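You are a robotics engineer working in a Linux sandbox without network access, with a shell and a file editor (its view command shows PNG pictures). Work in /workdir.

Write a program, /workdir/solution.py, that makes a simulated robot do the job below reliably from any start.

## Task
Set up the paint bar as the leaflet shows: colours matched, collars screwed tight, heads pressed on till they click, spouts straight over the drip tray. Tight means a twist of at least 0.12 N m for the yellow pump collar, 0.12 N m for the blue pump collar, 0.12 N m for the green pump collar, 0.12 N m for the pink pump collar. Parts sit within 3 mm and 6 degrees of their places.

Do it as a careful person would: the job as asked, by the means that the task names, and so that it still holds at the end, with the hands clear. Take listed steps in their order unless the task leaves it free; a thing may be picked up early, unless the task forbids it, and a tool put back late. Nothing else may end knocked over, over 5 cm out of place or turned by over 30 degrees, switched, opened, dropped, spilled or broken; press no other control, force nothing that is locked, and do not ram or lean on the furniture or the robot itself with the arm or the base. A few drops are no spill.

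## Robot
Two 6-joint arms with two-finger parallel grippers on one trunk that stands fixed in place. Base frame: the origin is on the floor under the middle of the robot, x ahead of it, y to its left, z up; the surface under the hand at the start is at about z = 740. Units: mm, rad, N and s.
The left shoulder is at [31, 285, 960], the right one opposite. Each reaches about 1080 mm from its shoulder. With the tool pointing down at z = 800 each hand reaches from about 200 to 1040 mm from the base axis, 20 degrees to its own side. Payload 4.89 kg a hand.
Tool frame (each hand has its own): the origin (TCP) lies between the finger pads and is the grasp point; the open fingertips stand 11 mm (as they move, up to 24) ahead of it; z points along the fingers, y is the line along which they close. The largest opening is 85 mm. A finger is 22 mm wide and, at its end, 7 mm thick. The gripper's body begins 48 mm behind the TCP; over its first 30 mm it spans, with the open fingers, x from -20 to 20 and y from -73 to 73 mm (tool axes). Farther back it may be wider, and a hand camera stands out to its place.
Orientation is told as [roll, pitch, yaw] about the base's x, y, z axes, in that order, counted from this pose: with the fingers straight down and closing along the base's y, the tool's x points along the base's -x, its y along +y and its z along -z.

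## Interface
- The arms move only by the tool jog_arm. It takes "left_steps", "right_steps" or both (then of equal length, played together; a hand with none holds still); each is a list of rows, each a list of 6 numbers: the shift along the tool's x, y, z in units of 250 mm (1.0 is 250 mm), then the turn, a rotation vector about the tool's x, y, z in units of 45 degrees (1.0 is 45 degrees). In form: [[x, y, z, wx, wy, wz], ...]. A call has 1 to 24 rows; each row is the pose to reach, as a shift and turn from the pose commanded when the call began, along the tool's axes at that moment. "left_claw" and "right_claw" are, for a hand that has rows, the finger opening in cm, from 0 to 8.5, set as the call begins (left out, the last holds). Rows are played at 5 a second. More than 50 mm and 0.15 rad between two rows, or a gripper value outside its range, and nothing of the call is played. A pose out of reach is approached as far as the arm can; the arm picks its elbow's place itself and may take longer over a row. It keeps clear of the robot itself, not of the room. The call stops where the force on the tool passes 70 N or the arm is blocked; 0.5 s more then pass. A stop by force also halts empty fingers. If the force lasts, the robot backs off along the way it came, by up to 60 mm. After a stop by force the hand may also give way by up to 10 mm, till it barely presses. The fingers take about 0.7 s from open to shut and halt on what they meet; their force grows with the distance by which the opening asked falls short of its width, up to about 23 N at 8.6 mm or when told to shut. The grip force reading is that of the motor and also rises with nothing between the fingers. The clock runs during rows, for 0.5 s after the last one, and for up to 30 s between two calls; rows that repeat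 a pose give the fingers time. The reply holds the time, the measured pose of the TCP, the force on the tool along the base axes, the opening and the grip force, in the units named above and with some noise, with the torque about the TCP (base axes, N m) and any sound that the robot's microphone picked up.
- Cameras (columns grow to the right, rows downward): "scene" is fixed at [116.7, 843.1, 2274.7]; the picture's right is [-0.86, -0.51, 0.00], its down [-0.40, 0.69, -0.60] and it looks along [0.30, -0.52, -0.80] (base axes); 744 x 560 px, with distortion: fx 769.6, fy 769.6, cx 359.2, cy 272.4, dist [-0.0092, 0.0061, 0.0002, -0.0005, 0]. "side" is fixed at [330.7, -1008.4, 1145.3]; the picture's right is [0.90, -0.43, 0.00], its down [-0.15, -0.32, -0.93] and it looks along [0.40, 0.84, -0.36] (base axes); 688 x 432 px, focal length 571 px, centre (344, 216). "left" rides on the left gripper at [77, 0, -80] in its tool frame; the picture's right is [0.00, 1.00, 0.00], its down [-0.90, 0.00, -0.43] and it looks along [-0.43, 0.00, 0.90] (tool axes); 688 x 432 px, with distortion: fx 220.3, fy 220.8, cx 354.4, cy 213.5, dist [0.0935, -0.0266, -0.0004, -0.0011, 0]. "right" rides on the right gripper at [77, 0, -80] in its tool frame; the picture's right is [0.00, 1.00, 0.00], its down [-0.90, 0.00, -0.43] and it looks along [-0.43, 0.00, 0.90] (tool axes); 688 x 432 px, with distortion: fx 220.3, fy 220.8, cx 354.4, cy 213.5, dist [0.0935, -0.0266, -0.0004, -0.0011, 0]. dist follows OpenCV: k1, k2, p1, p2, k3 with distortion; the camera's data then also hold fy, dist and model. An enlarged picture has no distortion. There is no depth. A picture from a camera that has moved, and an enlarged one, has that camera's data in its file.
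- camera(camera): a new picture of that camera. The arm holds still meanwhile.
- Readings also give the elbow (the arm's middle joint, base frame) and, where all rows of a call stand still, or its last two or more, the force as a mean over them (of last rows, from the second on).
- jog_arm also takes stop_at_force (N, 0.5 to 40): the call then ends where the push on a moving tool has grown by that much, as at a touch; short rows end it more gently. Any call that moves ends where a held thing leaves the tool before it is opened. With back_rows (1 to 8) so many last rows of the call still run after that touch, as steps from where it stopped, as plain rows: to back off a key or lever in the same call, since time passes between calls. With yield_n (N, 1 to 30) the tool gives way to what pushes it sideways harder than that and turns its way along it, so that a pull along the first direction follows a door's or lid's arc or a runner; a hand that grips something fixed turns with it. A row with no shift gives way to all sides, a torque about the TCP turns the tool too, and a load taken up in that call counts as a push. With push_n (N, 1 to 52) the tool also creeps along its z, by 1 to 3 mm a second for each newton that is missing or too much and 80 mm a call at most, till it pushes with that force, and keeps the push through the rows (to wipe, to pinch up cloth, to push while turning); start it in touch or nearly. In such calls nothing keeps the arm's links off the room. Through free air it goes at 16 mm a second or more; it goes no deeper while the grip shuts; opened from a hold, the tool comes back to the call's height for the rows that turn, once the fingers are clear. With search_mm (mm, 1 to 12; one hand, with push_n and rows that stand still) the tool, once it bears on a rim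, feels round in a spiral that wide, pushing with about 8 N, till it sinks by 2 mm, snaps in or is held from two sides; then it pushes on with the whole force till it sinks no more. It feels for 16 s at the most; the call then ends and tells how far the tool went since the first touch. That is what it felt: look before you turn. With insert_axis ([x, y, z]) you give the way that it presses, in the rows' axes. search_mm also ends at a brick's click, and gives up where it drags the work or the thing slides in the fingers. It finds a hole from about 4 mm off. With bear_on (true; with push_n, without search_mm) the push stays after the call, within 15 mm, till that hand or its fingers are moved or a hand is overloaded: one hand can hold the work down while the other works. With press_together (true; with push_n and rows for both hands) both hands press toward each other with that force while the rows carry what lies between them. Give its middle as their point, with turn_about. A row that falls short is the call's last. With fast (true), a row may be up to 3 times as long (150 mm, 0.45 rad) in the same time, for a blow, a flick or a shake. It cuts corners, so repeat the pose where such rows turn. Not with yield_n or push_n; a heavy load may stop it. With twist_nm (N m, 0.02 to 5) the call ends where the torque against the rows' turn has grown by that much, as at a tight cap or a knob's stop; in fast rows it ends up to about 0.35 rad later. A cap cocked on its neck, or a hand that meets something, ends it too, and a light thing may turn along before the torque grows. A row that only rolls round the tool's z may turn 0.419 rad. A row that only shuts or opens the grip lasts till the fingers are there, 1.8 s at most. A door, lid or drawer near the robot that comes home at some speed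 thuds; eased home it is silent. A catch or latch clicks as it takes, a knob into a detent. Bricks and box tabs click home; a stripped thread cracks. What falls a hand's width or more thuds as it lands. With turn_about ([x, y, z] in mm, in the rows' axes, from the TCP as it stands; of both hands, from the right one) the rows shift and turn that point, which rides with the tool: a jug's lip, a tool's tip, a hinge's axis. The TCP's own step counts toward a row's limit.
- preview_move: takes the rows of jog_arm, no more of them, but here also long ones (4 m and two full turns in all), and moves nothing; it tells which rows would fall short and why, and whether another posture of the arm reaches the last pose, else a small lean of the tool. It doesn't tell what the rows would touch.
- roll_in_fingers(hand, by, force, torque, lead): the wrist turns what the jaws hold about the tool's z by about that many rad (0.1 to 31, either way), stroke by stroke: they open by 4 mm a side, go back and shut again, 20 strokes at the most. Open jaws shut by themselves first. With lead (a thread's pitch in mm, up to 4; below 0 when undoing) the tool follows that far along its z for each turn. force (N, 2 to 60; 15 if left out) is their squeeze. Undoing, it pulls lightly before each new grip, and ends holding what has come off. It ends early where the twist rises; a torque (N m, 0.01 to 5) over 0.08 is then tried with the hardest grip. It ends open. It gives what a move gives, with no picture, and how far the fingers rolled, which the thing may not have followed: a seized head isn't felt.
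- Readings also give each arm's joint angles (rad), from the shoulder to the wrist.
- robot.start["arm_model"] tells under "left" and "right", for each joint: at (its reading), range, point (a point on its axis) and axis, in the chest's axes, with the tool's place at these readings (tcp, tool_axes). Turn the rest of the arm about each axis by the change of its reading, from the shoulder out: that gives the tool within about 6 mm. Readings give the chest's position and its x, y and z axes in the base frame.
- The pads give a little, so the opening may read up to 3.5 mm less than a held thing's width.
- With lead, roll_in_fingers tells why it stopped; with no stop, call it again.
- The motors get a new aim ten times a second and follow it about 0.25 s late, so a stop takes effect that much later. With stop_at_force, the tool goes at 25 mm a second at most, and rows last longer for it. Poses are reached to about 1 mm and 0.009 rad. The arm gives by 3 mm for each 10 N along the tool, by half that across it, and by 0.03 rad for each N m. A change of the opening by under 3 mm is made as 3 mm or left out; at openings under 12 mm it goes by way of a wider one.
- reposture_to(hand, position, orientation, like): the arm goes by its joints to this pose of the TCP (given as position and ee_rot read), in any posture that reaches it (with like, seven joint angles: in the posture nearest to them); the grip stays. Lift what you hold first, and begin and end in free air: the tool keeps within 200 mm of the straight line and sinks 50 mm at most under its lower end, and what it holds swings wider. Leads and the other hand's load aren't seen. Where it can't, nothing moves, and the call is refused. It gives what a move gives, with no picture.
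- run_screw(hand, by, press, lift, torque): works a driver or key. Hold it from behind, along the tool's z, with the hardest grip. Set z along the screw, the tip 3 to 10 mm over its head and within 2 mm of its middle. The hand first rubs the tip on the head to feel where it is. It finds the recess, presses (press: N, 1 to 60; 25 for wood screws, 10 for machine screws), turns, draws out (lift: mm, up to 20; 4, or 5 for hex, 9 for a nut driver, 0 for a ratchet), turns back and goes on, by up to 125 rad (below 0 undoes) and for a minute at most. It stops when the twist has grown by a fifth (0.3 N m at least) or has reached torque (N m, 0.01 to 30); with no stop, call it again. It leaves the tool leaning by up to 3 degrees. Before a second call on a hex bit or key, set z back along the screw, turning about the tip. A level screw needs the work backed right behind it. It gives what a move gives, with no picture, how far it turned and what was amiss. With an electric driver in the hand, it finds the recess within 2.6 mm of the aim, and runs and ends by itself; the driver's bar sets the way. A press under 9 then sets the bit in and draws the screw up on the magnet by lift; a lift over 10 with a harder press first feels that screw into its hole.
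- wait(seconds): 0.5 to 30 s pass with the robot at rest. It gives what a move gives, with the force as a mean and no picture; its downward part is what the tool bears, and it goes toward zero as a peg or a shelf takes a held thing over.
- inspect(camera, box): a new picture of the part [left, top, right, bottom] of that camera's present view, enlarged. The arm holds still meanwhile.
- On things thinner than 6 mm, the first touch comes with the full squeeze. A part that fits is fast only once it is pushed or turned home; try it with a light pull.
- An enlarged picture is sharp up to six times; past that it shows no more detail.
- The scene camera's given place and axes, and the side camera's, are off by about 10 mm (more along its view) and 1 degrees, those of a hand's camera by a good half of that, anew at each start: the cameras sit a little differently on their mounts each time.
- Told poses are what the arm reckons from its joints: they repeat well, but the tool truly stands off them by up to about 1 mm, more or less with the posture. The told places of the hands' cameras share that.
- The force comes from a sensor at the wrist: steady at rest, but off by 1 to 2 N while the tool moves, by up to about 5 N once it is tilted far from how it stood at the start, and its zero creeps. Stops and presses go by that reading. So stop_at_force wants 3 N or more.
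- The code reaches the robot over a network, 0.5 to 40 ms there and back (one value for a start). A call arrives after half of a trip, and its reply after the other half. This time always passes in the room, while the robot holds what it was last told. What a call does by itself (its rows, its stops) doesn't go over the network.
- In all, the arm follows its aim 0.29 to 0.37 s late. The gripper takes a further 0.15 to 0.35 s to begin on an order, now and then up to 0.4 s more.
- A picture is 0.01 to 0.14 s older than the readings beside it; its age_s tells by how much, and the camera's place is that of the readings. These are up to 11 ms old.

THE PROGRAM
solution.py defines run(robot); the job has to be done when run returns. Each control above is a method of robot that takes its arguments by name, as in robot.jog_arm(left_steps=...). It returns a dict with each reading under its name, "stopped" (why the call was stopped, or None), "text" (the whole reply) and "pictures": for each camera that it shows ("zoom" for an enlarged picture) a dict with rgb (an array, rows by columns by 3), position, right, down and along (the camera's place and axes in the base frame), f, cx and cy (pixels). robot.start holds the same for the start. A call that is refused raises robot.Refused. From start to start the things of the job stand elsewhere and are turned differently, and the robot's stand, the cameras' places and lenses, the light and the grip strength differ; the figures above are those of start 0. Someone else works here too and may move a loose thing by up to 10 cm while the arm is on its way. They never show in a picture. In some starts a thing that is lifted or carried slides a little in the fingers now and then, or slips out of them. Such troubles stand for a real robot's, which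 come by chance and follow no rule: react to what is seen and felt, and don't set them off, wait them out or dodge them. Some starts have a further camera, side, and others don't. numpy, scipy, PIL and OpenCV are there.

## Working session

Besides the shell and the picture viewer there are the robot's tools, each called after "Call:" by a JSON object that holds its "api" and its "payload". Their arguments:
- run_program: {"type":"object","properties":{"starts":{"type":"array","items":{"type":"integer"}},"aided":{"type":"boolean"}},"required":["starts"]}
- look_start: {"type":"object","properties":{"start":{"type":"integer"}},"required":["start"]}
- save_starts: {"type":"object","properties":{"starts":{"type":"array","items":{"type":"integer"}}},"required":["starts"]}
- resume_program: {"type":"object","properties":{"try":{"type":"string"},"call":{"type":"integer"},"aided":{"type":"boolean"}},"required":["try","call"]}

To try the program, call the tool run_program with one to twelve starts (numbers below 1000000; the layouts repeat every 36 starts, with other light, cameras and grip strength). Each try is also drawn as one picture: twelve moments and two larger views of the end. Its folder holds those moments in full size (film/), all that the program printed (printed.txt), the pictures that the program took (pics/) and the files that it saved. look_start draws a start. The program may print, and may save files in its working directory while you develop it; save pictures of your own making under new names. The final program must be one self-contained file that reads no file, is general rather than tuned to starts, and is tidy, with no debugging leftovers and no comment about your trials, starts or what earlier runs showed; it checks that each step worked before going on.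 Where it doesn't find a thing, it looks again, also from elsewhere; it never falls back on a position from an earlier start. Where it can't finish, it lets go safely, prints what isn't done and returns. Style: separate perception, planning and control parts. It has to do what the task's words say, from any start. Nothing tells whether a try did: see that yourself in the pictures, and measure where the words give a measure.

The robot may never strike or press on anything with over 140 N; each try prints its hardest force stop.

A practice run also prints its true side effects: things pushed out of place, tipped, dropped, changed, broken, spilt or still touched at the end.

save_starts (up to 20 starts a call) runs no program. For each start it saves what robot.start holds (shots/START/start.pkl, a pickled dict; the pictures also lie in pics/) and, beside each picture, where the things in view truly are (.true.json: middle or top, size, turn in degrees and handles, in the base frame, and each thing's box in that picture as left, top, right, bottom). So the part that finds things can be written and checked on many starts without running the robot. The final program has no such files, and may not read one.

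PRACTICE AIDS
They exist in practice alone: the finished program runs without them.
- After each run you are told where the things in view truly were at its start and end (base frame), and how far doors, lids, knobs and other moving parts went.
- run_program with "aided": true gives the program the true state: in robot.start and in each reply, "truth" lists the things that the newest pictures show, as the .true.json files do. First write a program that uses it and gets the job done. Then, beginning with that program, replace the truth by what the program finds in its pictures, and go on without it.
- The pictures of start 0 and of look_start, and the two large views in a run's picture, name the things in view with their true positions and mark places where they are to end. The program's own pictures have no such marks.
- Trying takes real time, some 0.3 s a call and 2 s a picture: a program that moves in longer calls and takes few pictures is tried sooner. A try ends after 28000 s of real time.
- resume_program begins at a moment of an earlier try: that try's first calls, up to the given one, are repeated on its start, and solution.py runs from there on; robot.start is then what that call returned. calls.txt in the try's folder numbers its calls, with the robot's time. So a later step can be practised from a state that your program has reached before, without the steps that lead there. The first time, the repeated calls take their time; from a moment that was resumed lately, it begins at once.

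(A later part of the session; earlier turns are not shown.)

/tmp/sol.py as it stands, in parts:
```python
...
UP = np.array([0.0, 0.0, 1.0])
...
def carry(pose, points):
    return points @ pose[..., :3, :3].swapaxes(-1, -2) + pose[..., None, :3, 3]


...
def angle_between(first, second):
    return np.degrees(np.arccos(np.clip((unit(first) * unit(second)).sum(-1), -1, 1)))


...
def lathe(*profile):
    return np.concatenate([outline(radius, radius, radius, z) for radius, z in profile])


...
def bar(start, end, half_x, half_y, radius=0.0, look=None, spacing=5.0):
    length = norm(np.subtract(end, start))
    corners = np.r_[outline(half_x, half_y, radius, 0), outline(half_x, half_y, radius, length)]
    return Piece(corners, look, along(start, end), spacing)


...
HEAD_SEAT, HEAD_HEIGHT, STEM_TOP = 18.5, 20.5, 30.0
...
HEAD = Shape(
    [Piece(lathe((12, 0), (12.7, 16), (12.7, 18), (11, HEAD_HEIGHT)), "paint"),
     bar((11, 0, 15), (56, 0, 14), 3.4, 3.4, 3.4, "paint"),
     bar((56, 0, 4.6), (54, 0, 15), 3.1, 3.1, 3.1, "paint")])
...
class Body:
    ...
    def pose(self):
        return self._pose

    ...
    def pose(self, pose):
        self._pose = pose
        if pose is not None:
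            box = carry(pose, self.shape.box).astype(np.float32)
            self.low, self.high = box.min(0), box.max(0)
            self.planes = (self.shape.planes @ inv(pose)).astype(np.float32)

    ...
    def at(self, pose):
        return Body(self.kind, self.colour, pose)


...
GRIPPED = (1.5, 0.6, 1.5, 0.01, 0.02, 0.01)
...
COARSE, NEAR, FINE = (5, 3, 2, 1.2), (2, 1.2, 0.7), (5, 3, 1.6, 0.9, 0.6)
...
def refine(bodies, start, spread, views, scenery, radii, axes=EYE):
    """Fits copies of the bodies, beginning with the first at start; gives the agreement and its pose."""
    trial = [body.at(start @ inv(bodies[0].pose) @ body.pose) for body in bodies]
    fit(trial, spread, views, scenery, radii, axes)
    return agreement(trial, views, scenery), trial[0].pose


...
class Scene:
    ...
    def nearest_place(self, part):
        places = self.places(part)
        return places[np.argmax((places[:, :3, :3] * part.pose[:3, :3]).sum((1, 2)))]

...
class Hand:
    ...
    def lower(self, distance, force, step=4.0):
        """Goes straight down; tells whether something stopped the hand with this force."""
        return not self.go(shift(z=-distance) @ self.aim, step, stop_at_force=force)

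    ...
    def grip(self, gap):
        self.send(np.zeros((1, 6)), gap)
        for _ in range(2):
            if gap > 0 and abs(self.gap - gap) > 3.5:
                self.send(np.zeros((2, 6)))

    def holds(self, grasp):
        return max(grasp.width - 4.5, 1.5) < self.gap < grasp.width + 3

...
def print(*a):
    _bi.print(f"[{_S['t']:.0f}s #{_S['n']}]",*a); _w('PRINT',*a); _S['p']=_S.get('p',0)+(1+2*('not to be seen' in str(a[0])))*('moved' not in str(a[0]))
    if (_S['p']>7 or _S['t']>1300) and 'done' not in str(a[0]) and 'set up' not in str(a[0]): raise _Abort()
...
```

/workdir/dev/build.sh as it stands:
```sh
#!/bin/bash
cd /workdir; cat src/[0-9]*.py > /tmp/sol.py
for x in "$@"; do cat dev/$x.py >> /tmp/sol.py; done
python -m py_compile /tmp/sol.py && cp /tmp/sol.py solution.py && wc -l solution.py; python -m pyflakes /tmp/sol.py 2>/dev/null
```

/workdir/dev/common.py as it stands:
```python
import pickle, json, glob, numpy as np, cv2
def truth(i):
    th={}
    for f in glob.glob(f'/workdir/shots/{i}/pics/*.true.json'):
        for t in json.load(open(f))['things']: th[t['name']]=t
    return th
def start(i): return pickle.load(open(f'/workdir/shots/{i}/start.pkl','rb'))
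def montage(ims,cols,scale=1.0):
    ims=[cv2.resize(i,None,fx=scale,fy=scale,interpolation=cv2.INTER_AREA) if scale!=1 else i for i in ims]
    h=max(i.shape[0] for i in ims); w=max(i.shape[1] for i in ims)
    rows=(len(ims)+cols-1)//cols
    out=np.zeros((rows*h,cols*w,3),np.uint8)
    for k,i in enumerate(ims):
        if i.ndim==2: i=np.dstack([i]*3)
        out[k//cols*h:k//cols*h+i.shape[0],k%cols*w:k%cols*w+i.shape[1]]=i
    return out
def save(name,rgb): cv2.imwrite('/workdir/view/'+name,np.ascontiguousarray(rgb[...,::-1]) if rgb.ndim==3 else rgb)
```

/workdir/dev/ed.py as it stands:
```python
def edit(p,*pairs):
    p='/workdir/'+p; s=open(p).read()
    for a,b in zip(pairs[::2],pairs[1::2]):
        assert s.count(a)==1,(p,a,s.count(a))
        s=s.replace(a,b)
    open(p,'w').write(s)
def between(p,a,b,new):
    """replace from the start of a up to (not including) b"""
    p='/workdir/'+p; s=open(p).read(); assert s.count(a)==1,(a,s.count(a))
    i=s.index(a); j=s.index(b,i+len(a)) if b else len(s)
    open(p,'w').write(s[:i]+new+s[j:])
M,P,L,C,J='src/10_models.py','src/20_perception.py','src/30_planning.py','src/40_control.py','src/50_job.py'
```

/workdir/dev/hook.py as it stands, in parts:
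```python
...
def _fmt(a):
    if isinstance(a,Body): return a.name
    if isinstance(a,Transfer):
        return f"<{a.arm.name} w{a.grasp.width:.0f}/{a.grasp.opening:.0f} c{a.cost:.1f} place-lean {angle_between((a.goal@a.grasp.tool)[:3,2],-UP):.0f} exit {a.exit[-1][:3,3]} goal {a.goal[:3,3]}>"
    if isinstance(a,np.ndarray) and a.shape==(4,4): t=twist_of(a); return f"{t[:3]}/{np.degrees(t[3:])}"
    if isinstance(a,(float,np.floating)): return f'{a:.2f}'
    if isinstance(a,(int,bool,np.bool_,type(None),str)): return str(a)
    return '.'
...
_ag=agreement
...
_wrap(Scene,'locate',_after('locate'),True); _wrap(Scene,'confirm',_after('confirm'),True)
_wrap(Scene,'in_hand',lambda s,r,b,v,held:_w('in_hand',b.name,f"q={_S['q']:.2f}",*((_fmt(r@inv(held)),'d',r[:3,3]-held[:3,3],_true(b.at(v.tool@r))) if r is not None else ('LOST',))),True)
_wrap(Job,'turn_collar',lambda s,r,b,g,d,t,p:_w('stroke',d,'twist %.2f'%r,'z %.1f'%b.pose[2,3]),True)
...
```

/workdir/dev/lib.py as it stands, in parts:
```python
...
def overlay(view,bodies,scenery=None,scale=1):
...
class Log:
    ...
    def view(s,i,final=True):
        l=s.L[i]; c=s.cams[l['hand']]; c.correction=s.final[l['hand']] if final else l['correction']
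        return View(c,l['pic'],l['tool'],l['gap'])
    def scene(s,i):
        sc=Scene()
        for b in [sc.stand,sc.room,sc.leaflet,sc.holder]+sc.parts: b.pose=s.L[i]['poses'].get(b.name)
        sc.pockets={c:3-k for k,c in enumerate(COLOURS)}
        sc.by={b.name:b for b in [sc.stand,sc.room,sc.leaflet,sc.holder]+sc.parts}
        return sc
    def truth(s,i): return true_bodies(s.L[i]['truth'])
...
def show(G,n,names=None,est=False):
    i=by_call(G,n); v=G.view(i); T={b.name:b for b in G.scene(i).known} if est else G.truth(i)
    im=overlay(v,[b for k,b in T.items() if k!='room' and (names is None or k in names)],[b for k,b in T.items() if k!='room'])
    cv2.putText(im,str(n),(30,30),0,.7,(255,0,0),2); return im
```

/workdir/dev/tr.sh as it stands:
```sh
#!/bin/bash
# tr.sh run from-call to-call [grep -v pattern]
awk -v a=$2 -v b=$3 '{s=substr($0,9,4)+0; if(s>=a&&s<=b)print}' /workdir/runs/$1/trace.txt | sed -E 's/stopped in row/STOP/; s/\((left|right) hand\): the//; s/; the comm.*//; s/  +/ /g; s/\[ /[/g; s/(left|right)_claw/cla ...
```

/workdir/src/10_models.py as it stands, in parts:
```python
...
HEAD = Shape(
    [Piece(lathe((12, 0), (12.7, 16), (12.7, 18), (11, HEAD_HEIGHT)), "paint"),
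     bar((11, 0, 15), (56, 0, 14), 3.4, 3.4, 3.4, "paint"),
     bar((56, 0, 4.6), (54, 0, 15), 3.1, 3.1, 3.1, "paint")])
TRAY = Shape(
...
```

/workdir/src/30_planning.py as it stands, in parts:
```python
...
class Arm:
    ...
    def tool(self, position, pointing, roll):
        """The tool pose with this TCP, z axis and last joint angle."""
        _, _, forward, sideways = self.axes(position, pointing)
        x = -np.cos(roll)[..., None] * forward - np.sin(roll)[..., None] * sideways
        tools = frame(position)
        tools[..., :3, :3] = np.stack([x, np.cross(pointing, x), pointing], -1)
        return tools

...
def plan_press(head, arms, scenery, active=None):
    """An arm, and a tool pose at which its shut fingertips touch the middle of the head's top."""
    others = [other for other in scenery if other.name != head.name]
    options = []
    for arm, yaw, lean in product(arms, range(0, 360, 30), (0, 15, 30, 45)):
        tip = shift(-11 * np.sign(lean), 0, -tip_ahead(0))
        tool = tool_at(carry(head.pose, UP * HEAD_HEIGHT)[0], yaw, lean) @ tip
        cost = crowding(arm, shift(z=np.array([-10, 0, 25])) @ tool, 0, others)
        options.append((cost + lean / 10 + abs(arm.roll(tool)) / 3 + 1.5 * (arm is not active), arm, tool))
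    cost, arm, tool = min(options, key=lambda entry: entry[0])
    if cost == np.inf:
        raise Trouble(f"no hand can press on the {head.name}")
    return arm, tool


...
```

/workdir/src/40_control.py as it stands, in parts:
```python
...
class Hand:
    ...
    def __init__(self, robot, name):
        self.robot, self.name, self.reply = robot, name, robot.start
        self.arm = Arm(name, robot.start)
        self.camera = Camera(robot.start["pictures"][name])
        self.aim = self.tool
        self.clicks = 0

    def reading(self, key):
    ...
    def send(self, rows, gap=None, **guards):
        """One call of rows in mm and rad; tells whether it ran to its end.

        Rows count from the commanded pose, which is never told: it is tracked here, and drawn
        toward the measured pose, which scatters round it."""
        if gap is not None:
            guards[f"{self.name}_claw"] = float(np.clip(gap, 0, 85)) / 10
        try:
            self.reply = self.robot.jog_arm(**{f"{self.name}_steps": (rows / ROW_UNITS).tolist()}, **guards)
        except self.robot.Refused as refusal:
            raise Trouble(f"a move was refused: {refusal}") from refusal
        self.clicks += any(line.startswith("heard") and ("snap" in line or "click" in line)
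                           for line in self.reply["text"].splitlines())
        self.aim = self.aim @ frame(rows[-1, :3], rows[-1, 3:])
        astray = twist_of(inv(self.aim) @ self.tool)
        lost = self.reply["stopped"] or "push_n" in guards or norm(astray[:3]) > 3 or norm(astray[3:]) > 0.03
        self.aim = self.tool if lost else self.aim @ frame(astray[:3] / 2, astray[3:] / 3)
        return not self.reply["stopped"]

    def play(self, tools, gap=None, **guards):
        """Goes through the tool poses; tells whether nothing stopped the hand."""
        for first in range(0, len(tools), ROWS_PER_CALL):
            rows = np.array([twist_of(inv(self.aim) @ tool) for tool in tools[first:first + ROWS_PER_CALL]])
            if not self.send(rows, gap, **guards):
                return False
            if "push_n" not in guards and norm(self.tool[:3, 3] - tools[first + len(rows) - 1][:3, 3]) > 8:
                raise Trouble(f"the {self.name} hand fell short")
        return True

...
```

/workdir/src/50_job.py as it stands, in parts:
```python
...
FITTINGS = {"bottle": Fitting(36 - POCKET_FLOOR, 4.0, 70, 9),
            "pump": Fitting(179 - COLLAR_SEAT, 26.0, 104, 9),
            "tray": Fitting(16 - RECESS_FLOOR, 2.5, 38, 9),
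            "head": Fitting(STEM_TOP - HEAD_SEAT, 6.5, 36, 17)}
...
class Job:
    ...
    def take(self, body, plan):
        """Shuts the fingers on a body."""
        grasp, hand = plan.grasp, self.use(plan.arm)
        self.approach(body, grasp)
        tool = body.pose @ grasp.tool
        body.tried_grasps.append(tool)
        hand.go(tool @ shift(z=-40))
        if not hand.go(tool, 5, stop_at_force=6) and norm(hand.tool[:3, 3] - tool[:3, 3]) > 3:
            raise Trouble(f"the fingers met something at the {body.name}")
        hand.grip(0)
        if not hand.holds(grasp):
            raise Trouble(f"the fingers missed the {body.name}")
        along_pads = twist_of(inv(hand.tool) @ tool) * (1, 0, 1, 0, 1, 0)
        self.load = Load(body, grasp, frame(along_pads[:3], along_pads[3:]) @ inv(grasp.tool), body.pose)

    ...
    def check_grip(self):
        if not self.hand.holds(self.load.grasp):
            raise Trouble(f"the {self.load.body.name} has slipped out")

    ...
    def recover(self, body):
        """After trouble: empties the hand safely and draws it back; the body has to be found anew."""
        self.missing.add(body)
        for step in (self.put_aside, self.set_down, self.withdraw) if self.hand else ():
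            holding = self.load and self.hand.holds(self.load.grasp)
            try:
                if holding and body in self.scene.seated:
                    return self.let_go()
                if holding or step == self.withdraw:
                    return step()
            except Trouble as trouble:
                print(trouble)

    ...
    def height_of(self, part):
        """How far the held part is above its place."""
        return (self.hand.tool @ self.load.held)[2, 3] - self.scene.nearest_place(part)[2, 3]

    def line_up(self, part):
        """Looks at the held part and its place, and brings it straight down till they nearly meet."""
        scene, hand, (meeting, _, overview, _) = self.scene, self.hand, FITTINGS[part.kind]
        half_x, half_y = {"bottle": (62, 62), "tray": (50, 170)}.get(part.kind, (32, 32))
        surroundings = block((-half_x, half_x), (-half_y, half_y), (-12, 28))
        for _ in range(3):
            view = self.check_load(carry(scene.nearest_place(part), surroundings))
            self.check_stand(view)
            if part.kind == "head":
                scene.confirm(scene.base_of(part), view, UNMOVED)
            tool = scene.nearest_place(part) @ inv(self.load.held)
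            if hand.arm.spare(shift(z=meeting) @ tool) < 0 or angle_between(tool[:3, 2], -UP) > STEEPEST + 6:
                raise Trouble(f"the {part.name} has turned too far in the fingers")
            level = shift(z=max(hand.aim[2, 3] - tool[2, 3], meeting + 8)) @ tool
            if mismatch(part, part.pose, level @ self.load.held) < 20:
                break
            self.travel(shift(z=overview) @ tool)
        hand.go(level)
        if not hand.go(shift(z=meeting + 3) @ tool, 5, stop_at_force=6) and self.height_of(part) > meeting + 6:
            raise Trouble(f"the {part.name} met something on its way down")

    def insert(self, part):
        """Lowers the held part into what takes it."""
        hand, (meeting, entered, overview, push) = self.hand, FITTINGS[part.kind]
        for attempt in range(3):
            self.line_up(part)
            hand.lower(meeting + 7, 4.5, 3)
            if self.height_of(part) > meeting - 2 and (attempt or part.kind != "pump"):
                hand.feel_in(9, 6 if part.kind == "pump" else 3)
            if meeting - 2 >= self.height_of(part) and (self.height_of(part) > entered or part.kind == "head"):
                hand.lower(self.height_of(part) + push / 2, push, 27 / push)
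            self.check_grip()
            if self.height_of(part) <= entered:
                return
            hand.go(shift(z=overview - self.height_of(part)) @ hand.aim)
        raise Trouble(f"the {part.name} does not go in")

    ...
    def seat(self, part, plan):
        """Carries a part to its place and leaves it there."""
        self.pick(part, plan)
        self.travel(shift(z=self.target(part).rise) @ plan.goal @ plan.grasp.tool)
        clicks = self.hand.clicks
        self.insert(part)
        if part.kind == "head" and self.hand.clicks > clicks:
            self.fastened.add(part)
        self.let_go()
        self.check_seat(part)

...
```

```bash
cd /workdir && dev/tr.sh 012_start3 276 322 'view|^$'; echo; dev/tr.sh 012_start3 358 372 'view'
```

```text
 537.2 #276 > r 1 [740.5, -157.4, 858.6] [-0.1 0.2 175. ] F [-0.6, 0.1, -0.1] Tz 0.02 gap 42.9 
 537.2 #276 stroke -30 twist 0.21 z 842.8
 538.5 #277 > r 3 [740.2, -157.8, 918.7] [-0.1 0.2 174.9] F [-0.3, -0.2, 0.0] Tz -0.01 gap 42.9 
 538.5 #278 confirm stand 0.79 q=0.79 [709.1 -40.8 740. ]/[0. 0.1 -0.1] est-true [0.1 -0.8 0. ] true [709.0, -40.0, 758.0] yaw -90.0 tilt 0
 538.5 #278 confirm pink pump 0.57 q=0.57 [741. -158.1 843.1]/[-0.2 0.3 0.1] est-true [-0.2 -1.2 1.1] true [741.0, -157.0, 817.0] yaw -97.0 tilt 0
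 538.5 #278 seating pink pump True [0.2 0.2 0.3 0. ]
 538.5 #278 seat tray <left w2/24 c5.4 place-lean 0 exit [0. 0. 49.] goal [673. -40.8 748.8]>
 538.5 #278 pick tray <left w2/24 c5.4 place-lean 0 exit [0. 0. 49.] goal [673. -40.8 748.8]>
 538.5 #278 park
 543.5 #279 > r 20 {claw: 8.5} [545.0, -397.7, 1042.8] [-5.9 -4.5 54.2] F [-0.3, -0.3, 0.1] Tz 0.02 gap 85.1 
 545.8 #280 > r 8 {claw: 8.5} [470.2, -490.2, 1090.3] [-0.1 -10. 0. ] F [0.0, 0.8, -0.5] Tz -0.01 gap 85.1 
 549.9 #281 > l 17 {claw: 8.5} [813.8, 150.3, 940.1] [0. 0.2 -86.7] F [1.5, 0.2, 0.0] Tz -0.01 gap 85.1 
 549.9 #282 confirm tray 0.94 q=0.94 [814.4 175.9 739.9]/[0. 0.1 93.5] est-true [0.4 -0.1 -0.1] true [814.0, 176.0, 750.0] yaw 4.0 tilt 0
 549.9 #282 locate tray False q=0.94 [814.4 175.9 739.9]/[0. 0.1 93.5] est-true [0.4 -0.1 -0.1] true [814.0, 176.0, 750.0] yaw 4.0 tilt 0
 553.4 #283 > l 13 {claw: 2.45} [815.7, 153.3, 832.9] [-0.1 0.2 3.6] F [1.9, -0.6, 0.0] Tz -0.01 gap 23.9 
 553.4 #284 confirm tray 0.90 q=0.90 [811.9 176. 740. ]/[0. 0.1 93.4] est-true [-2.1 -0. 0. ] true [814.0, 176.0, 750.0] yaw 4.0 tilt 0
 553.4 #284 locate tray False q=0.91 [811.9 176. 740. ]/[0. 0.1 93.4] est-true [-2.1 -0. 0. ] true [814.0, 176.0, 750.0] yaw 4.0 tilt 0
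 554.6 #285 > l 1 [815.3, 153.5, 812.9] [0. 0. 3.5] F [1.2, 0.1, 0.0] Tz 0.0 gap 23.9 
 557.1 #286 > l 9 {saf: 6} [815.5, 153.4, 772.9] [0.1 -0.1 3.5] F [0.8, -0.2, -0.3] Tz 0.0 gap 23.9 
 558.5 #287 > l 1 {claw: 0.0} [815.5, 153.3, 772.9] [0.1 -0.1 3.5] F [0.8, -0.7, -0.1] Tz 0.0 gap 2.7 
 560.2 #288 > l 5 [815.7, 153.6, 822.0] [0. -0.1 3.5] F [1.3, -0.2, -1.6] Tz -0.04 gap 2.7 
 564.9 #289 > l 20 [650.3, -40.4, 919.4] [0. 0. -89.9] F [1.1, -0.2, -1.6] Tz -0.02 gap 2.7 
 566.1 #290 > l 3 [650.5, -40.8, 819.6] [0. 0. -89.9] F [1.1, -0.4, -1.3] Tz 0.0 gap 2.7 
 566.1 #290 insert tray
 566.1 #290 line_up tray
 566.1 #291 confirm stand 0.70 q=0.70 [709.3 -40.2 740. ]/[-0. 0.2 -0.1] est-true [0.3 -0.2 0. ] true [709.0, -40.0, 758.0] yaw -90.0 tilt 0
 567.4 #292 > l 1 [651.6, -40.3, 819.3] [-0.5 -0.2 -90.4] F [1.0, -0.3, -1.5] Tz -0.03 gap 2.7 
 569.3 #293 > l 6 {saf: 6} [651.1, -39.4, 793.0] [-0.1 -0.4 -89.9] F [1.0, -0.5, -1.6] Tz 0.0 gap 2.7 
 571.1 #294 > l 5 {saf: 4.5} [650.9, -39.4, 781.9] [-0.1 -0.2 -89.9] F [1.2, -0.6, -0.2] Tz -0.02 gap 2.7 STOP 5 force
 571.1 #294 let_go
 572.8 #295 > l 1 {claw: 1.45} [650.8, -39.4, 781.9] [-0.1 -0.2 -89.9] F [1.1, -0.4, 0.3] Tz -0.02 gap 14.8 
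 574.1 #296 > l 3 [650.7, -38.8, 841.8] [-0.1 -0.3 -89.9] F [1.3, -0.6, -0.7] Tz -0.03 gap 14.8 
 577.4 #297 > l 13 {claw: 8.5} [698.2, -39.7, 939.7] [-0.1 0. -0.1] F [1.0, -0.6, -0.6] Tz -0.01 gap 84.7 
 577.4 #298 confirm stand 0.74 q=0.74 [708.7 -40.1 740.1]/[-0.1 0.1 -0. ] est-true [-0.3 -0.1 0.1] true [709.0, -40.0, 758.0] yaw -90.0 tilt 0
 577.4 #298 confirm tray 0.94 q=0.94 [672.3 -39.3 749.2]/[0. -0.4 0.1] est-true [-0.8 -0.3 0.2] true [673.0, -39.0, 759.0] yaw -90.0 tilt 0
 577.4 #298 seating tray True [0. 0. 0.1 0. ]
 577.4 #298 seat green head <right w24/42 c1.6 place-lean 0 exit [0. 0. 49.] goal [740.8 -78.9 861.6]>
 577.4 #298 pick green head <right w24/42 c1.6 place-lean 0 exit [0. 0. 49.] goal [740.8 -78.9 861.6]>
 577.4 #298 park
 581.5 #299 > l 15 {claw: 8.5} [471.4, 490.7, 1089.8] [-0.2 -10. 0. ] F [1.1, -0.1, -0.9] Tz -0.01 gap 84.7 
 583.9 #300 > r 9 {claw: 4.2} [631.4, -418.4, 825.3] [-0.3 0.1 -29.6] F [-0.5, -0.3, 0.2] Tz 0.02 gap 42.6 
 583.9 #301 confirm green head 0.83 q=0.83 [632.1 -418.6 740.2]/[-0. 0. 151.2] est-true [0.5 -0.3 0.4] true [611.0, -407.0, 750.0] yaw -119.0 tilt 0
 584.9 #302 > r 1 [631.8, -419.2, 806.8] [-0.2 0. -29. ] F [-0.5, 0.1, 0.3] Tz 0.03 gap 42.6 
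 587.4 #303 > r 9 {saf: 6} [632.0, -419.4, 766.4] [-0.2 0. -29. ] F [-0.1, -0.3, 0.5] Tz 0.01 gap 42.6 
 589.4 #304 > r 1 {claw: 0.0} [632.0, -419.5, 766.4] [-0.2 -0.1 -28.8] F [-0.5, -0.2, 0.7] Tz 0.03 gap 23.9 
 591.1 #305 > r 5 [632.0, -418.7, 815.6] [-0.2 0. -28.8] F [-0.7, -0.2, -0.4] Tz -0.01 gap 23.9 
 594.5 #306 > r 13 [740.0, -78.6, 924.8] [0.1 -0.2 0.1] F [-0.9, -0.4, 0.0] Tz 0.01 gap 23.9 
 594.5 #306 insert green head
 594.5 #306 line_up green head
 594.5 #307 in_hand green head q=0.48 [0.5 0.8 -1.2]/[0. 0.9 0.3] d [1. 0.8 -1.2] est-true [-0.6 0.3 1.4] true [716.0, -78.0, 909.0] yaw -90.0 tilt 0
 594.5 #307 confirm stand 0.74 q=0.74 [709. -39.5 740.2]/[0. -0.1 -0.1] est-true [-0. 0.5 0.2] true [709.0, -40.0, 758.0] yaw -90.0 tilt 0
 594.5 #307 confirm green pump 0.63 q=0.63 [740.4 -78.5 843.2]/[0. -0.1 -0.1] est-true [-0.5 0.5 0.2] true [741.0, -79.0, 818.0] yaw -54.0 tilt 0
 596.7 #308 > r 1 [741.0, -79.3, 924.5] [0. -1. 0.4] F [-0.6, -0.4, 0.0] Tz 0.02 gap 23.9 
 598.4 #309 > r 5 {saf: 6} [740.8, -79.5, 901.3] [0.1 -1.1 0.5] F [-0.5, 0.1, 0.8] Tz 0.03 gap 23.9 
 600.0 #310 > r 7 {saf: 4.5} [741.4, -79.3, 893.7] [0.1 -1. 0.5] F [-0.8, -0.1, 0.1] Tz 0.02 gap 23.9 STOP 6 force
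 602.7 #311 > r 10 {saf: 17} [741.5, -79.3, 887.5] [0.2 -1.4 0.5] F [-1.8, -0.2, 16.0] Tz 0.02 gap 23.9 heard: snap
 602.7 #311 PRINT the right hand fell short
 602.7 #311 recover green head
 602.7 #311 put_aside
 603.8 #312 > r 2 [740.8, -79.5, 913.9] [0.1 -1.1 0.5] F [-1.1, -0.5, -2.3] Tz -0.01 gap 23.9 
 603.8 #312 PRINT the right hand fell short
 603.8 #312 set_down
 606.0 #313 > r 20 {saf: 3.5} [741.3, -79.3, 887.7] [0.1 -1. 0.5] F [-0.3, 0.4, -2.3] Tz 0.02 gap 23.9 STOP 9 force
 606.0 #313 let_go
 607.3 #314 > r 1 {claw: 3.6} [741.4, -79.3, 887.8] [0.1 -1. 0.5] F [-0.2, 0.4, 0.0] Tz 0.02 gap 36.1 
 608.6 #315 > r 3 [739.7, -80.0, 948.5] [0.1 -1.1 0.5] F [0.5, 0.3, 0.1] Tz -0.01 gap 36.1 
 608.6 #315 look_for green head
 610.2 #316 > r 5 {claw: 8.5} [706.6, -78.2, 1102.3] [0. -14.9 -0.2] F [-0.9, 0.2, -1.1] Tz 0.0 gap 85.1 
 613.6 #318 > r 13 {claw: 8.5} [734.9, -110.9, 1101.9] [0. -15.1 79.9] F [-0.9, 0.5, 0.1] Tz -0.01 gap 84.7 
 613.6 #319 locate green head True q=0.67 [741. -79. 861.6]/[3.6 -0.5 -179.7] est-true [0.1 -0.1 -1.1] true [717.0, -79.0, 872.0] yaw -90.0 tilt 1
 613.6 #319 seating green head True [0.8 -0.1 2.3 0.3]
 613.6 #319 press green head
 613.6 #319 PRINT no hand can press on the green head
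 613.6 #319 recover green head
 613.6 #319 withdraw
 615.6 #320 > r 1 {claw: 8.5} [735.0, -110.9, 1101.8] [-0.1 -15. 79.8] F [-0.6, 0.1, 0.0] Tz -0.01 gap 85.1 
 616.7 #321 > r 2 [735.0, -110.9, 1101.8] [-0.1 -15. 79.8] F [0.0, 0.6, 0.1] Tz 0.02 gap 85.1 
 617.7 #322 > r 2 [735.0, -110.9, 1101.8] [-0.1 -15. 79.8] F [-0.4, 0.6, 0.6] Tz 0.0 gap 85.1 

 675.2 #358 > r 10 {claw: 4.2} [726.8, -320.8, 827.2] [-0.1 0.2 -4.4] F [0.0, 0.1, -0.3] Tz 0.03 gap 42.2 
 675.2 #359 confirm blue head 0.87 q=0.87 [728.1 -319.8 740.6]/[0. -0. 176.] est-true [-0.3 0.8 0.8] true [705.0, -319.0, 750.0] yaw -94.0 tilt 0
 676.1 #360 > r 1 [727.5, -320.3, 807.1] [-0.1 0.2 -3.9] F [-0.5, 0.2, 0.2] Tz 0.0 gap 42.2 
 678.6 #361 > r 9 {saf: 6} [728.1, -319.4, 767.7] [-0.1 0.2 -3.9] F [-0.5, 0.7, 0.4] Tz 0.04 gap 42.2 
 680.5 #362 > r 1 {claw: 0.0} [727.9, -319.7, 767.5] [-0.1 0.1 -3.9] F [-0.6, 0.6, 0.1] Tz 0.02 gap 23.9 
 682.2 #363 > r 5 [727.4, -319.5, 816.3] [-0.1 0.2 -3.9] F [-0.6, 0.4, -0.7] Tz 0.0 gap 23.9 
 685.8 #364 > r 15 [742.0, -1.0, 924.2] [0. -0.1 -0.3] F [0.0, 0.2, 0.3] Tz 0.02 gap 23.9 
 685.8 #364 insert blue head
 685.8 #364 line_up blue head
 685.8 #365 in_hand blue head q=0.41 [0.4 0.8 -0.4]/[0.3 1.1 -0.3] d [0.9 0.7 -0.4] est-true [0.1 0.7 1.3] true [718.0, -1.0, 907.0] yaw -90.0 tilt 0
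 685.8 #365 confirm stand 0.74 q=0.74 [709.2 -39.5 740. ]/[-0. 0.1 0. ] est-true [0.2 0.5 0. ] true [709.0, -40.0, 758.0] yaw -90.0 tilt 0
 685.8 #365 confirm blue pump 0.66 q=0.66 [741.2 -0.4 842.7]/[-0. 0.1 0. ] est-true [0.2 0.6 -0.3] true [741.0, -1.0, 818.0] yaw -54.0 tilt 0
 687.9 #366 > r 1 [741.7, -1.0, 924.2] [0.4 -1. -0.3] F [-0.2, 0.4, 0.1] Tz 0.02 gap 23.9 
 689.5 #367 > r 5 {saf: 6} [741.5, -1.1, 902.3] [0.4 -1. -0.3] F [-0.6, 0.1, -0.2] Tz 0.03 gap 23.9 
 690.7 #368 > r 7 {saf: 4.5} [741.4, -1.1, 898.8] [0.4 -0.9 -0.3] F [-0.6, 0.4, -0.7] Tz 0.02 gap 23.9 STOP 3 force
 699.2 #369 > r 3 {push_n: 9, search_mm: 3} [743.1, -1.0, 889.5] [0.3 -0.6 -0.3] F [-0.9, 0.1, 0.4] Tz 0.03 gap 23.9 the right tool went since the first touch: [2.0, 0.0, -5.7] | heard:
 701.3 #370 > r 7 {saf: 17} [744.1, -0.8, 887.7] [0.3 -0.9 -0.3] F [-3.9, -1.3, 16.2] Tz 0.03 gap 23.9 
 701.3 #370 PRINT the right hand fell short
 701.3 #370 recover blue head
 701.3 #370 put_aside
 702.4 #371 > r 2 [743.8, -0.9, 914.3] [0.3 -0.7 -0.3] F [-0.8, 0.6, -2.2] Tz -0.01 gap 23.9 
 702.4 #371 PRINT the right hand fell short
```

```bash
cd /workdir && cat > /tmp/a.py <<'E'
exec(open('/workdir/dev/lib.py').read())
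G=Log('012_start3')
save('x.png',montage([show(G,307,['green head','green pump']),show(G,365,['blue head','blue pump']),show(G,301,['green head']),show(G,278,['pink pump'])],2))
E
python /tmp/a.py; grep -E "stroke|seating.*pump" runs/012_start*/trace.txt | cut -d: -f2 | awk '{printf "%s ", ($0 ~ /seating/) ? $(NF-3) " " $(NF-2) "\n" : $(NF-4) ":" $(NF-2) "@" $NF}'
```

```text
7.1 0.5
 -315:0.01@847.1 -315:0.01@844.7 -315:0.10@843.1 -30:0.21@843.1 -1. 1.1
 6.7 1.2
 -310:0.02@847.1 -310:0.03@844.2 -310:0.09@843.0 -30:0.19@843.3 -0.5 0.7
 13. 3.9
 -310:0.01@851.6 -310:0.04@848.1 -310:0.01@844.2 -310:0.10@843.4 -30:0.20@843.4 -0.9 0.7
 7. 0.7
 -310:0.03@847.2 -310:0.03@844.5 -310:0.11@842.9 -30:0.20@842.9 -1. 0.7
 6.9 0.6
 -310:0.02@848.0 -310:0.03@844.4 -310:0.11@843.5 -30:0.18@843.9 -0.3 0.4
 6.8 0.8
 -315:0.03@846.5 -315:0.03@843.5 -315:0.10@843.3 -30:0.19@843.3 -1.5 1.
 6.9 0.4
 -310:0.03@847.2 -310:0.03@844.0 -310:0.10@842.9 -30:0.21@842.9 1.2 0.2
 12.4 5.2
 -315:0.01@849.1 -315:0.02@845.2 -315:0.10@842.8 -30:0.20@842.8 -0.5 0.9
 6.8 0.1
 -310:0.02@847.9 -310:0.03@845.0 -310:0.10@843.1 -30:0.18@843.1 -0.9 1.2
 7. 0.7
 -310:0.02@847.1 -310:0.04@843.5 -310:0.10@842.9 -30:0.20@843.3 -1.1 1.
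 6.9 1.8
 -310:0.03@847.1 -310:0.03@844.3 -310:0.10@842.6 -30:0.19@842.6 -0.6 0.8
 7.3 1.1
 -315:0.02@847.7 -315:0.02@845.2 -315:0.07@842.8 -30:0.21@842.8 0.2 0.3
 
```

View /workdir/view/x.png

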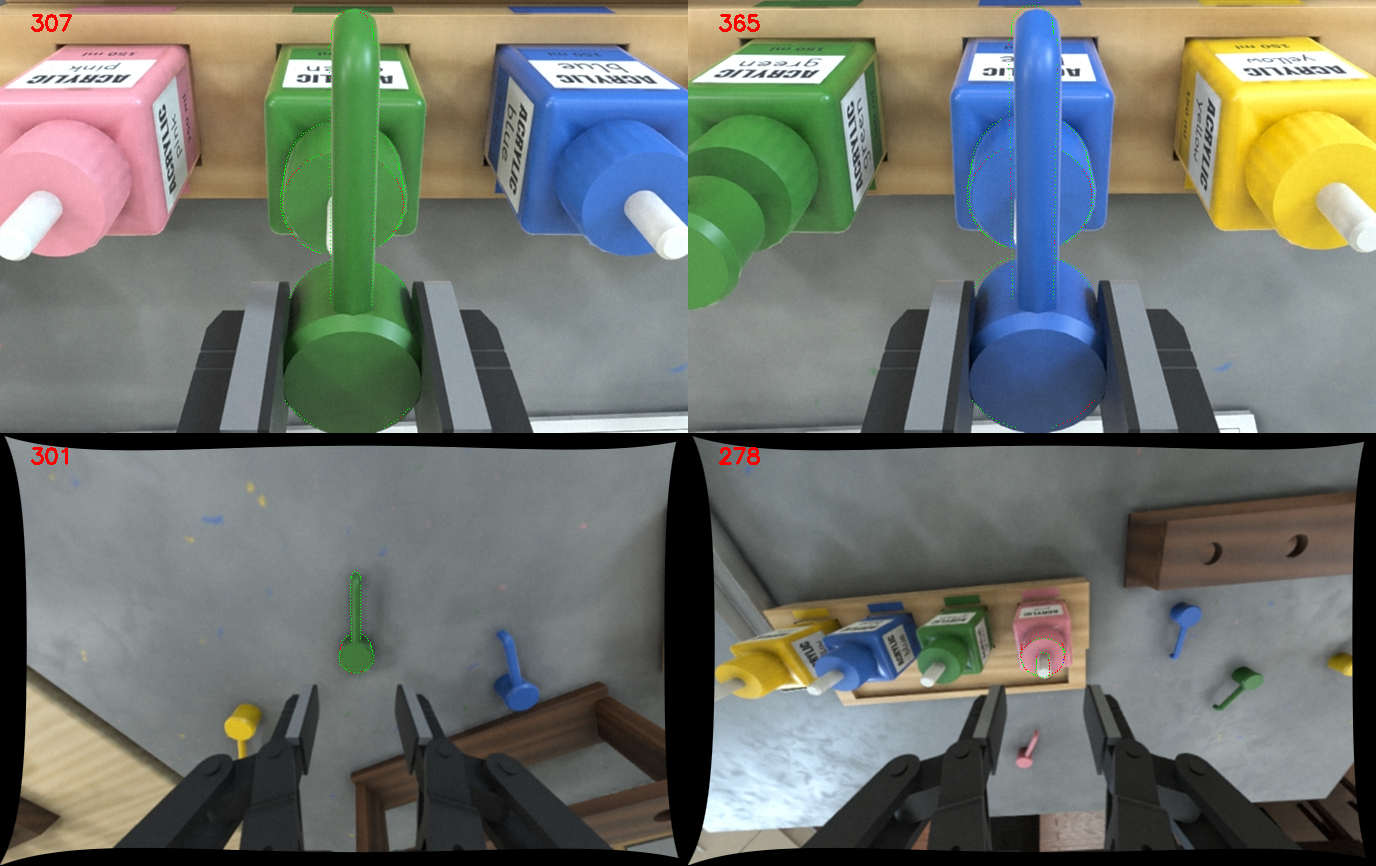

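```bash
cd /workdir && for r in 012_start17 012_start0; do awk '/insert .* head/{p=1} /let_go|recover/{p=0} p' runs/$r/trace.txt | grep -E "in_hand|pump|4.5|17\}|search" | sed -E 's/stopped in row/STOP/; s/\((left|right) hand\): the//; s/; the comm.*//; s/  +/ /g; s/force on the tool changed by as much as was asked/force/' | cut -c1-210; done; grep -E "tray" runs/012_start17/trace.txt runs/012_start0/trace.txt | grep -E "seating|insert"; grep -c search_mm runs/012_start*/trace.txt
```

```text
 597.9 #304 in_hand pink head q=0.54 [ 0.1 1.7 -1. ]/[-0. 1.4 -0.2] d [ 0.7 1.7 -1. ] est-true [-1.3 1.1 2.2] true [668.0, -106.0, 908.0] yaw -90.0 tilt 1
 597.9 #304 confirm pink pump 0.67 q=0.67 [ 690.9 -105.7 843.4]/[-0.1 -0.1 -0.1] est-true [-0. 1.2 0.4] true [691.0, -107.0, 818.0] yaw -86.0 tilt 0
 603.3 #307 > l 7 {'stop_at_force': 4.5} [690.8, -107.8, 898.9] [-0.3 -1.3 -0.5] F [-1.1, 0.9, 0.8] Tz 0.03 gap 24.1 STOP 4 force
 606.2 #308 > l 3 {'push_n': 9, 'search_mm': 3} [690.8, -107.7, 893.0] [-0.3 -1.3 -0.5] F [-0.6, 0.4, 0.6] Tz 0.03 gap 24.1 the left tool went since the first touch: [-0.3, 0.1, -5.7] | STOP 3 (left hand): it s
 608.7 #309 > l 9 {'stop_at_force': 17} [690.9, -108.0, 888.4] [-0.4 -1.5 -0.5] F [-3.2, 2.7, 16.8] Tz 0.04 gap 24.1 heard: snap
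 698.9 #364 in_hand yellow head q=0.42 [-0.1 -0.5 -0.8]/[-0.1 1.4 -0.1] d [ 0.5 -0.5 -0.8] est-true [-0.4 -0.6 1.6] true [667.0, 128.0, 908.0] yaw -90.0 tilt 0
 698.9 #364 confirm yellow pump 0.64 q=0.64 [691.2 126.2 842.3]/[-0. 0.1 -0. ] est-true [ 0.1 -0.8 -0.7] true [691.0, 127.0, 818.0] yaw -85.0 tilt 0
 704.2 #367 > r 7 {'stop_at_force': 4.5} [691.6, 126.5, 894.5] [ 0. -1.7 0. ] F [-0.4, -0.1, -1.4] Tz -0.01 gap 24.1 STOP 5 force
 707.1 #368 > r 11 {'stop_at_force': 17} [691.9, 127.0, 888.1] [ 0.1 -1.9 0. ] F [-3.6, -2.1, 14.2] Tz 0.01 gap 24.1 heard: snap
 624.0 #323 in_hand green head q=0.72 [ 0.4 0.1 -1.1]/[ 0.1 -0.2 -0. ] d [ 0.3 0.1 -1.1] est-true [0.2 0.8 0.9] true [717.0, -79.0, 908.0] yaw -90.0 tilt 1
 624.0 #323 confirm green pump 0.57 q=0.57 [741.1 -78.7 842.8]/[-0. 0.2 -0.1] est-true [0. 0.2 0.8] true [741.0, -79.0, 817.0] yaw -105.0 tilt 0
 629.3 #326 > r 7 {'stop_at_force': 4.5} [742.0, -79.1, 894.4] [ 0.1 0.5 -0.2] F [0.0, -0.2, -0.2] Tz 0.0 gap 24.0 STOP 5 force
 632.1 #327 > r 11 {'stop_at_force': 17} [742.2, -78.7, 887.1] [ 0.1 0.3 -0.1] F [-3.5, -2.3, 16.4] Tz 0.01 gap 24.0 heard: snap
 669.3 #349 in_hand pink head q=0.56 [ 0.4 0.2 -0.9]/[ 0.2 0.4 -0.2] d [ 0.6 0.2 -0.9] est-true [-0.2 0.5 1.8] true [717.0, -157.0, 907.0] yaw -90.0 tilt 0
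 669.3 #349 confirm pink pump 0.60 q=0.60 [ 741.5 -156.7 843.2]/[-0.1 0.2 0.1] est-true [0.4 0.3 0.2] true [741.0, -157.0, 818.0] yaw -83.0 tilt 0
 674.1 #352 > r 7 {'stop_at_force': 4.5} [743.3, -156.7, 899.0] [ 0.2 -0.3 -0.1] F [0.1, 0.0, 0.8] Tz 0.0 gap 24.0 STOP 4 force
 676.6 #353 > r 3 {'push_n': 9, 'search_mm': 3} [742.6, -157.0, 892.7] [ 0.2 -0.4 -0.1] F [-0.3, -0.3, 1.7] Tz 0.01 gap 24.0 the right tool went since the first touch: [-0.7, -0.3, -5.9] | STOP 3 (right hand): 
 679.1 #354 > r 9 {'stop_at_force': 17} [742.8, -156.5, 886.6] [ 0.2 -0.6 -0.1] F [-3.1, -1.7, 16.1] Tz 0.0 gap 24.0 heard: snap
 700.0 #366 in_hand yellow head q=0.51 [ 0.3 -0.2 -1.2]/[0. 0.1 0.3] d [ 0.4 -0.2 -1.2] est-true [-0.4 -0.1 1.2] true [718.0, 77.0, 908.0] yaw -90.0 tilt 0
 700.0 #366 confirm yellow pump 0.58 q=0.58 [741.4 76.8 843. ]/[ 0.1 0.3 -0.1] est-true [ 0.3 -0.1 -0. ] true [741.0, 77.0, 818.0] yaw -9.0 tilt 0
 705.0 #369 > r 7 {'stop_at_force': 4.5} [741.5, 77.3, 894.7] [0.3 0.2 0.1] F [0.1, -0.2, -0.4] Tz 0.0 gap 24.0 STOP 5 force
 707.9 #370 > r 11 {'stop_at_force': 17} [741.7, 77.6, 888.0] [0.5 0. 0.1] F [-2.1, -1.8, 16.4] Tz 0.01 gap 24.0 heard: snap
 755.7 #395 in_hand blue head q=0.87 [-1.4 -0.3 -0.7]/[0. 3.3 0.2] d [ 0.2 -0.3 -0.8] est-true [-1. 0.7 -0.1] true [719.0, -1.0, 907.0] yaw -90.0 tilt 0
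 755.7 #395 confirm blue pump 0.62 q=0.62 [739.6 -0.6 843.1]/[ 0.1 0.2 -0.3] est-true [-1.5 0.4 0.1] true [741.0, -1.0, 818.0] yaw -84.0 tilt 0
 760.0 #398 > r 7 {'stop_at_force': 4.5} [740.8, -1.1, 898.9] [ -0.1 -3.5 179.8] F [0.1, -0.2, 0.4] Tz 0.0 gap 24.0 STOP 4 force
 768.2 #399 > r 3 {'push_n': 9, 'search_mm': 3} [743.2, -0.8, 889.2] [ 0.1 -3.8 179.8] F [-0.5, -0.5, 0.8] Tz 0.0 gap 24.0 the right tool went since the first touch: [2.5, 0.3, -6.1] | heard: snap | STOP 3 (rig
 770.3 #400 > r 7 {'stop_at_force': 17} [744.0, -0.3, 887.4] [ 0. -3.6 179.8] F [-2.7, -1.6, 16.1] Tz 0.0 gap 24.0 
runs/012_start17/trace.txt: 564.0 #287  insert tray
runs/012_start17/trace.txt: 585.3 #296  seating tray True [0.  0.  0.2 0. ]
runs/012_start0/trace.txt: 597.3 #306  insert tray
runs/012_start0/trace.txt: 607.8 #314  seating tray True [0.  0.  0.2 0. ]
runs/012_start0/trace.txt:2
runs/012_start17/trace.txt:2
runs/012_start3/trace.txt:1
```

```bash
cd /workdir && python - <<'E'
exec(open('dev/ed.py').read())
edit(C,"        self.clicks = 0\n","        self.clicked = False\n",
'''        self.clicks += any(line.startswith("heard") and ("snap" in line or "click" in line)
                           for line in self.reply["text"].splitlines())
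''','''        self.clicked |= any(line.startswith("heard") and ("snap" in line or "click" in line)
                            for line in self.reply["text"].splitlines())
''','''            if "push_n" not in guards and norm(''','''            if not guards and norm(''')
edit(J,'''        clicks = self.hand.clicks
        self.insert(part)
        if part.kind == "head" and self.hand.clicks > clicks:
''','''        self.insert(part)
        if part.kind == "head" and self.hand.clicked:
''',
'''        hand.grip(0)
        if not hand.holds(grasp):''','''        hand.grip(0)
        hand.clicked = False
        if not hand.holds(grasp):''',
"if holding and body in self.scene.seated:","if holding and self.is_in(body):",
'''    def line_up(self, part):''','''    def is_in(self, part):
        """Whether the held part has gone so far into what takes it that it is to stay."""
        offset = (self.hand.tool @ self.load.held - self.scene.nearest_place(part))[:3, 3]
        return norm(offset[:2]) < 10 and (offset[2] <= FITTINGS[part.kind].entered
                                          or part.kind == "head" and self.hand.clicked)

    def line_up(self, part):''',
'''        hand, (meeting, entered, overview, push) = self.hand, FITTINGS[part.kind]''','''        hand, (meeting, _, overview, push) = self.hand, FITTINGS[part.kind]''',
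'''            if meeting - 2 >= self.height_of(part) and (self.height_of(part) > entered or part.kind == "head"):
                hand.lower(self.height_of(part) + push / 2, push, 27 / push)
            self.check_grip()
            if self.height_of(part) <= entered:
''','''            if self.height_of(part) <= meeting - 2 and (part.kind == "head" or not self.is_in(part)):
                hand.lower(self.height_of(part) + 0.7 * push, push, 27 / push)
            self.check_grip()
            if self.is_in(part):
''')
edit(L,'''    others = [other for other in scenery if other.name != head.name]
    options = []''','''    others = [other for other in scenery if other.colour != head.colour]
    options = []''')
edit(M,'''     bar((56, 0, 4.6), (54, 0, 15), 3.1, 3.1, 3.1, "paint")])''','''     bar((56, 0, 4.6), (54, 0, 15), 3.1, 3.1, 3.1, "paint")],
    rims=[lathe((11, HEAD_HEIGHT))])''')
E
cat > /tmp/a.py <<'E'
exec(open('/workdir/dev/lib.py').read())
cases=[]
for r in '012_start3 012_start17 012_start0'.split():
    G=Log(r)
    for i,l in enumerate(G.L):
        if l['load'] and 'head' in l['load'][0] and not G.L[i-1]['load']:
            v=G.view(i); sc=G.scene(i); cases.append((r,l['n'],v,G.final[l['hand']],sc,sc.by[l['load'][0]],l['load'][1],G.truth(i)[l['load'][0]]))
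for rims in ([],[lathe((11,20.5))],[lathe((11.5,20.5))],[lathe((11,21))],[lathe((10.5,20.5))],[lathe((11,20))]):
    HEAD.rims=rims; out=[]
    for r,n,v,c,sc,b,held,T in cases:
        v.camera.correction=c
        q,p=refine([b],v.tool@held,GRIPPED,[v],sc.known,FINE[1:],v.tool)
        out.append(np.r_[q,(carry(p,UP*10)-carry(T.pose,UP*10))[0],angle_between(p[:3,2],T.pose[:3,2])])
    out=np.array(out); print(len(rims),'q',out[:,0].round(2),'mean',out[:,1:].mean(0),'sd',out[:,1:].std(0))
HEAD.rims=[lathe((11,20.5))]; ims=[]
for r,n,v,c,sc,b,held,T in cases[:1]+cases[-1:]:
    v.camera.correction=c; q,p=refine([b],v.tool@held,GRIPPED,[v],sc.known,FINE[1:],v.tool); ims.append(overlay(v,[b.at(p)],sc.known,2)[:,380:1000])
save('x.png',montage(ims,2))
E
python /tmp/a.py
```

```text
0 q [0.74 0.75 0.66 0.7  0.72 0.72 0.71 0.87] mean [-0.46  0.38  1.15  1.17] sd [0.49 0.49 0.32 0.74]
1 q [0.8  0.81 0.78 0.76 0.79 0.8  0.79 0.86] mean [-0.97  0.35  1.99  2.01] sd [0.73 0.45 0.45 0.33]
1 q [0.81 0.81 0.74 0.78 0.78 0.79 0.78 0.88] mean [-0.29  0.36  0.66  0.36] sd [0.47 0.49 0.31 0.16]
1 q [0.8  0.81 0.78 0.76 0.79 0.8  0.79 0.85] mean [-0.94  0.34  1.66  2.62] sd [0.61 0.45 0.42 0.3 ]
1 q [0.76 0.79 0.78 0.72 0.75 0.8  0.78 0.87] mean [-1.38  0.36  2.7   3.49] sd [0.98 0.49 0.43 0.29]
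1 q [0.74 0.75 0.66 0.7  0.72 0.72 0.71 0.87] mean [-0.46  0.38  1.15  1.17] sd [0.49 0.49 0.32 0.74]
```

View /workdir/view/x.png

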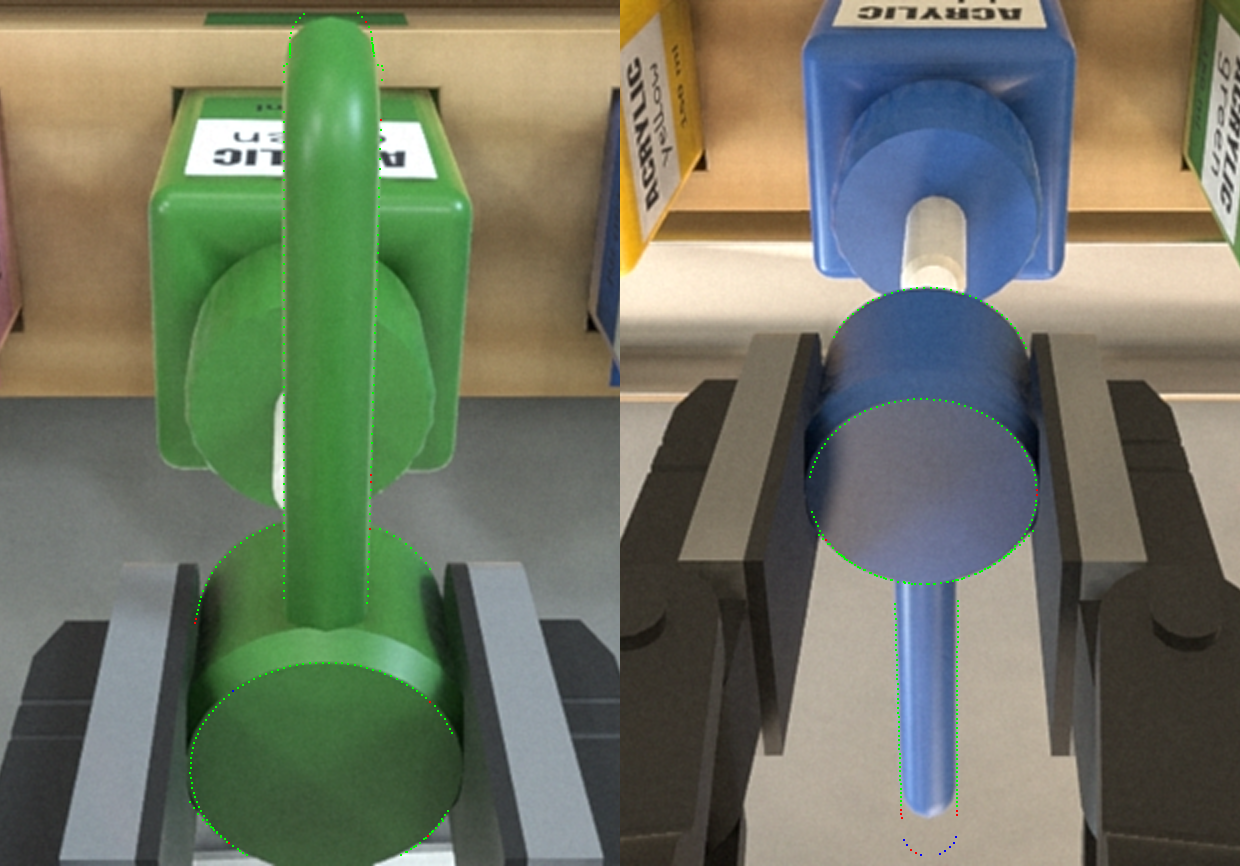

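```bash
cd /workdir && python - <<'E'
exec(open('dev/ed.py').read())
edit(M,"rims=[lathe((11, HEAD_HEIGHT))]","rims=[lathe((11.5, HEAD_HEIGHT))]","(11, HEAD_HEIGHT)), \"paint\"","(11.5, HEAD_HEIGHT)), \"paint\"")
edit('dev/hook.py',"""f"q={_S['q']:.2f}",*((_fmt(r@inv""","""f"q={_ag([b.at(v.tool@r)],[v],s.known):.2f}",*((_fmt(r@inv""")
E
dev/build.sh hook
```

```text
1986 solution.py
```

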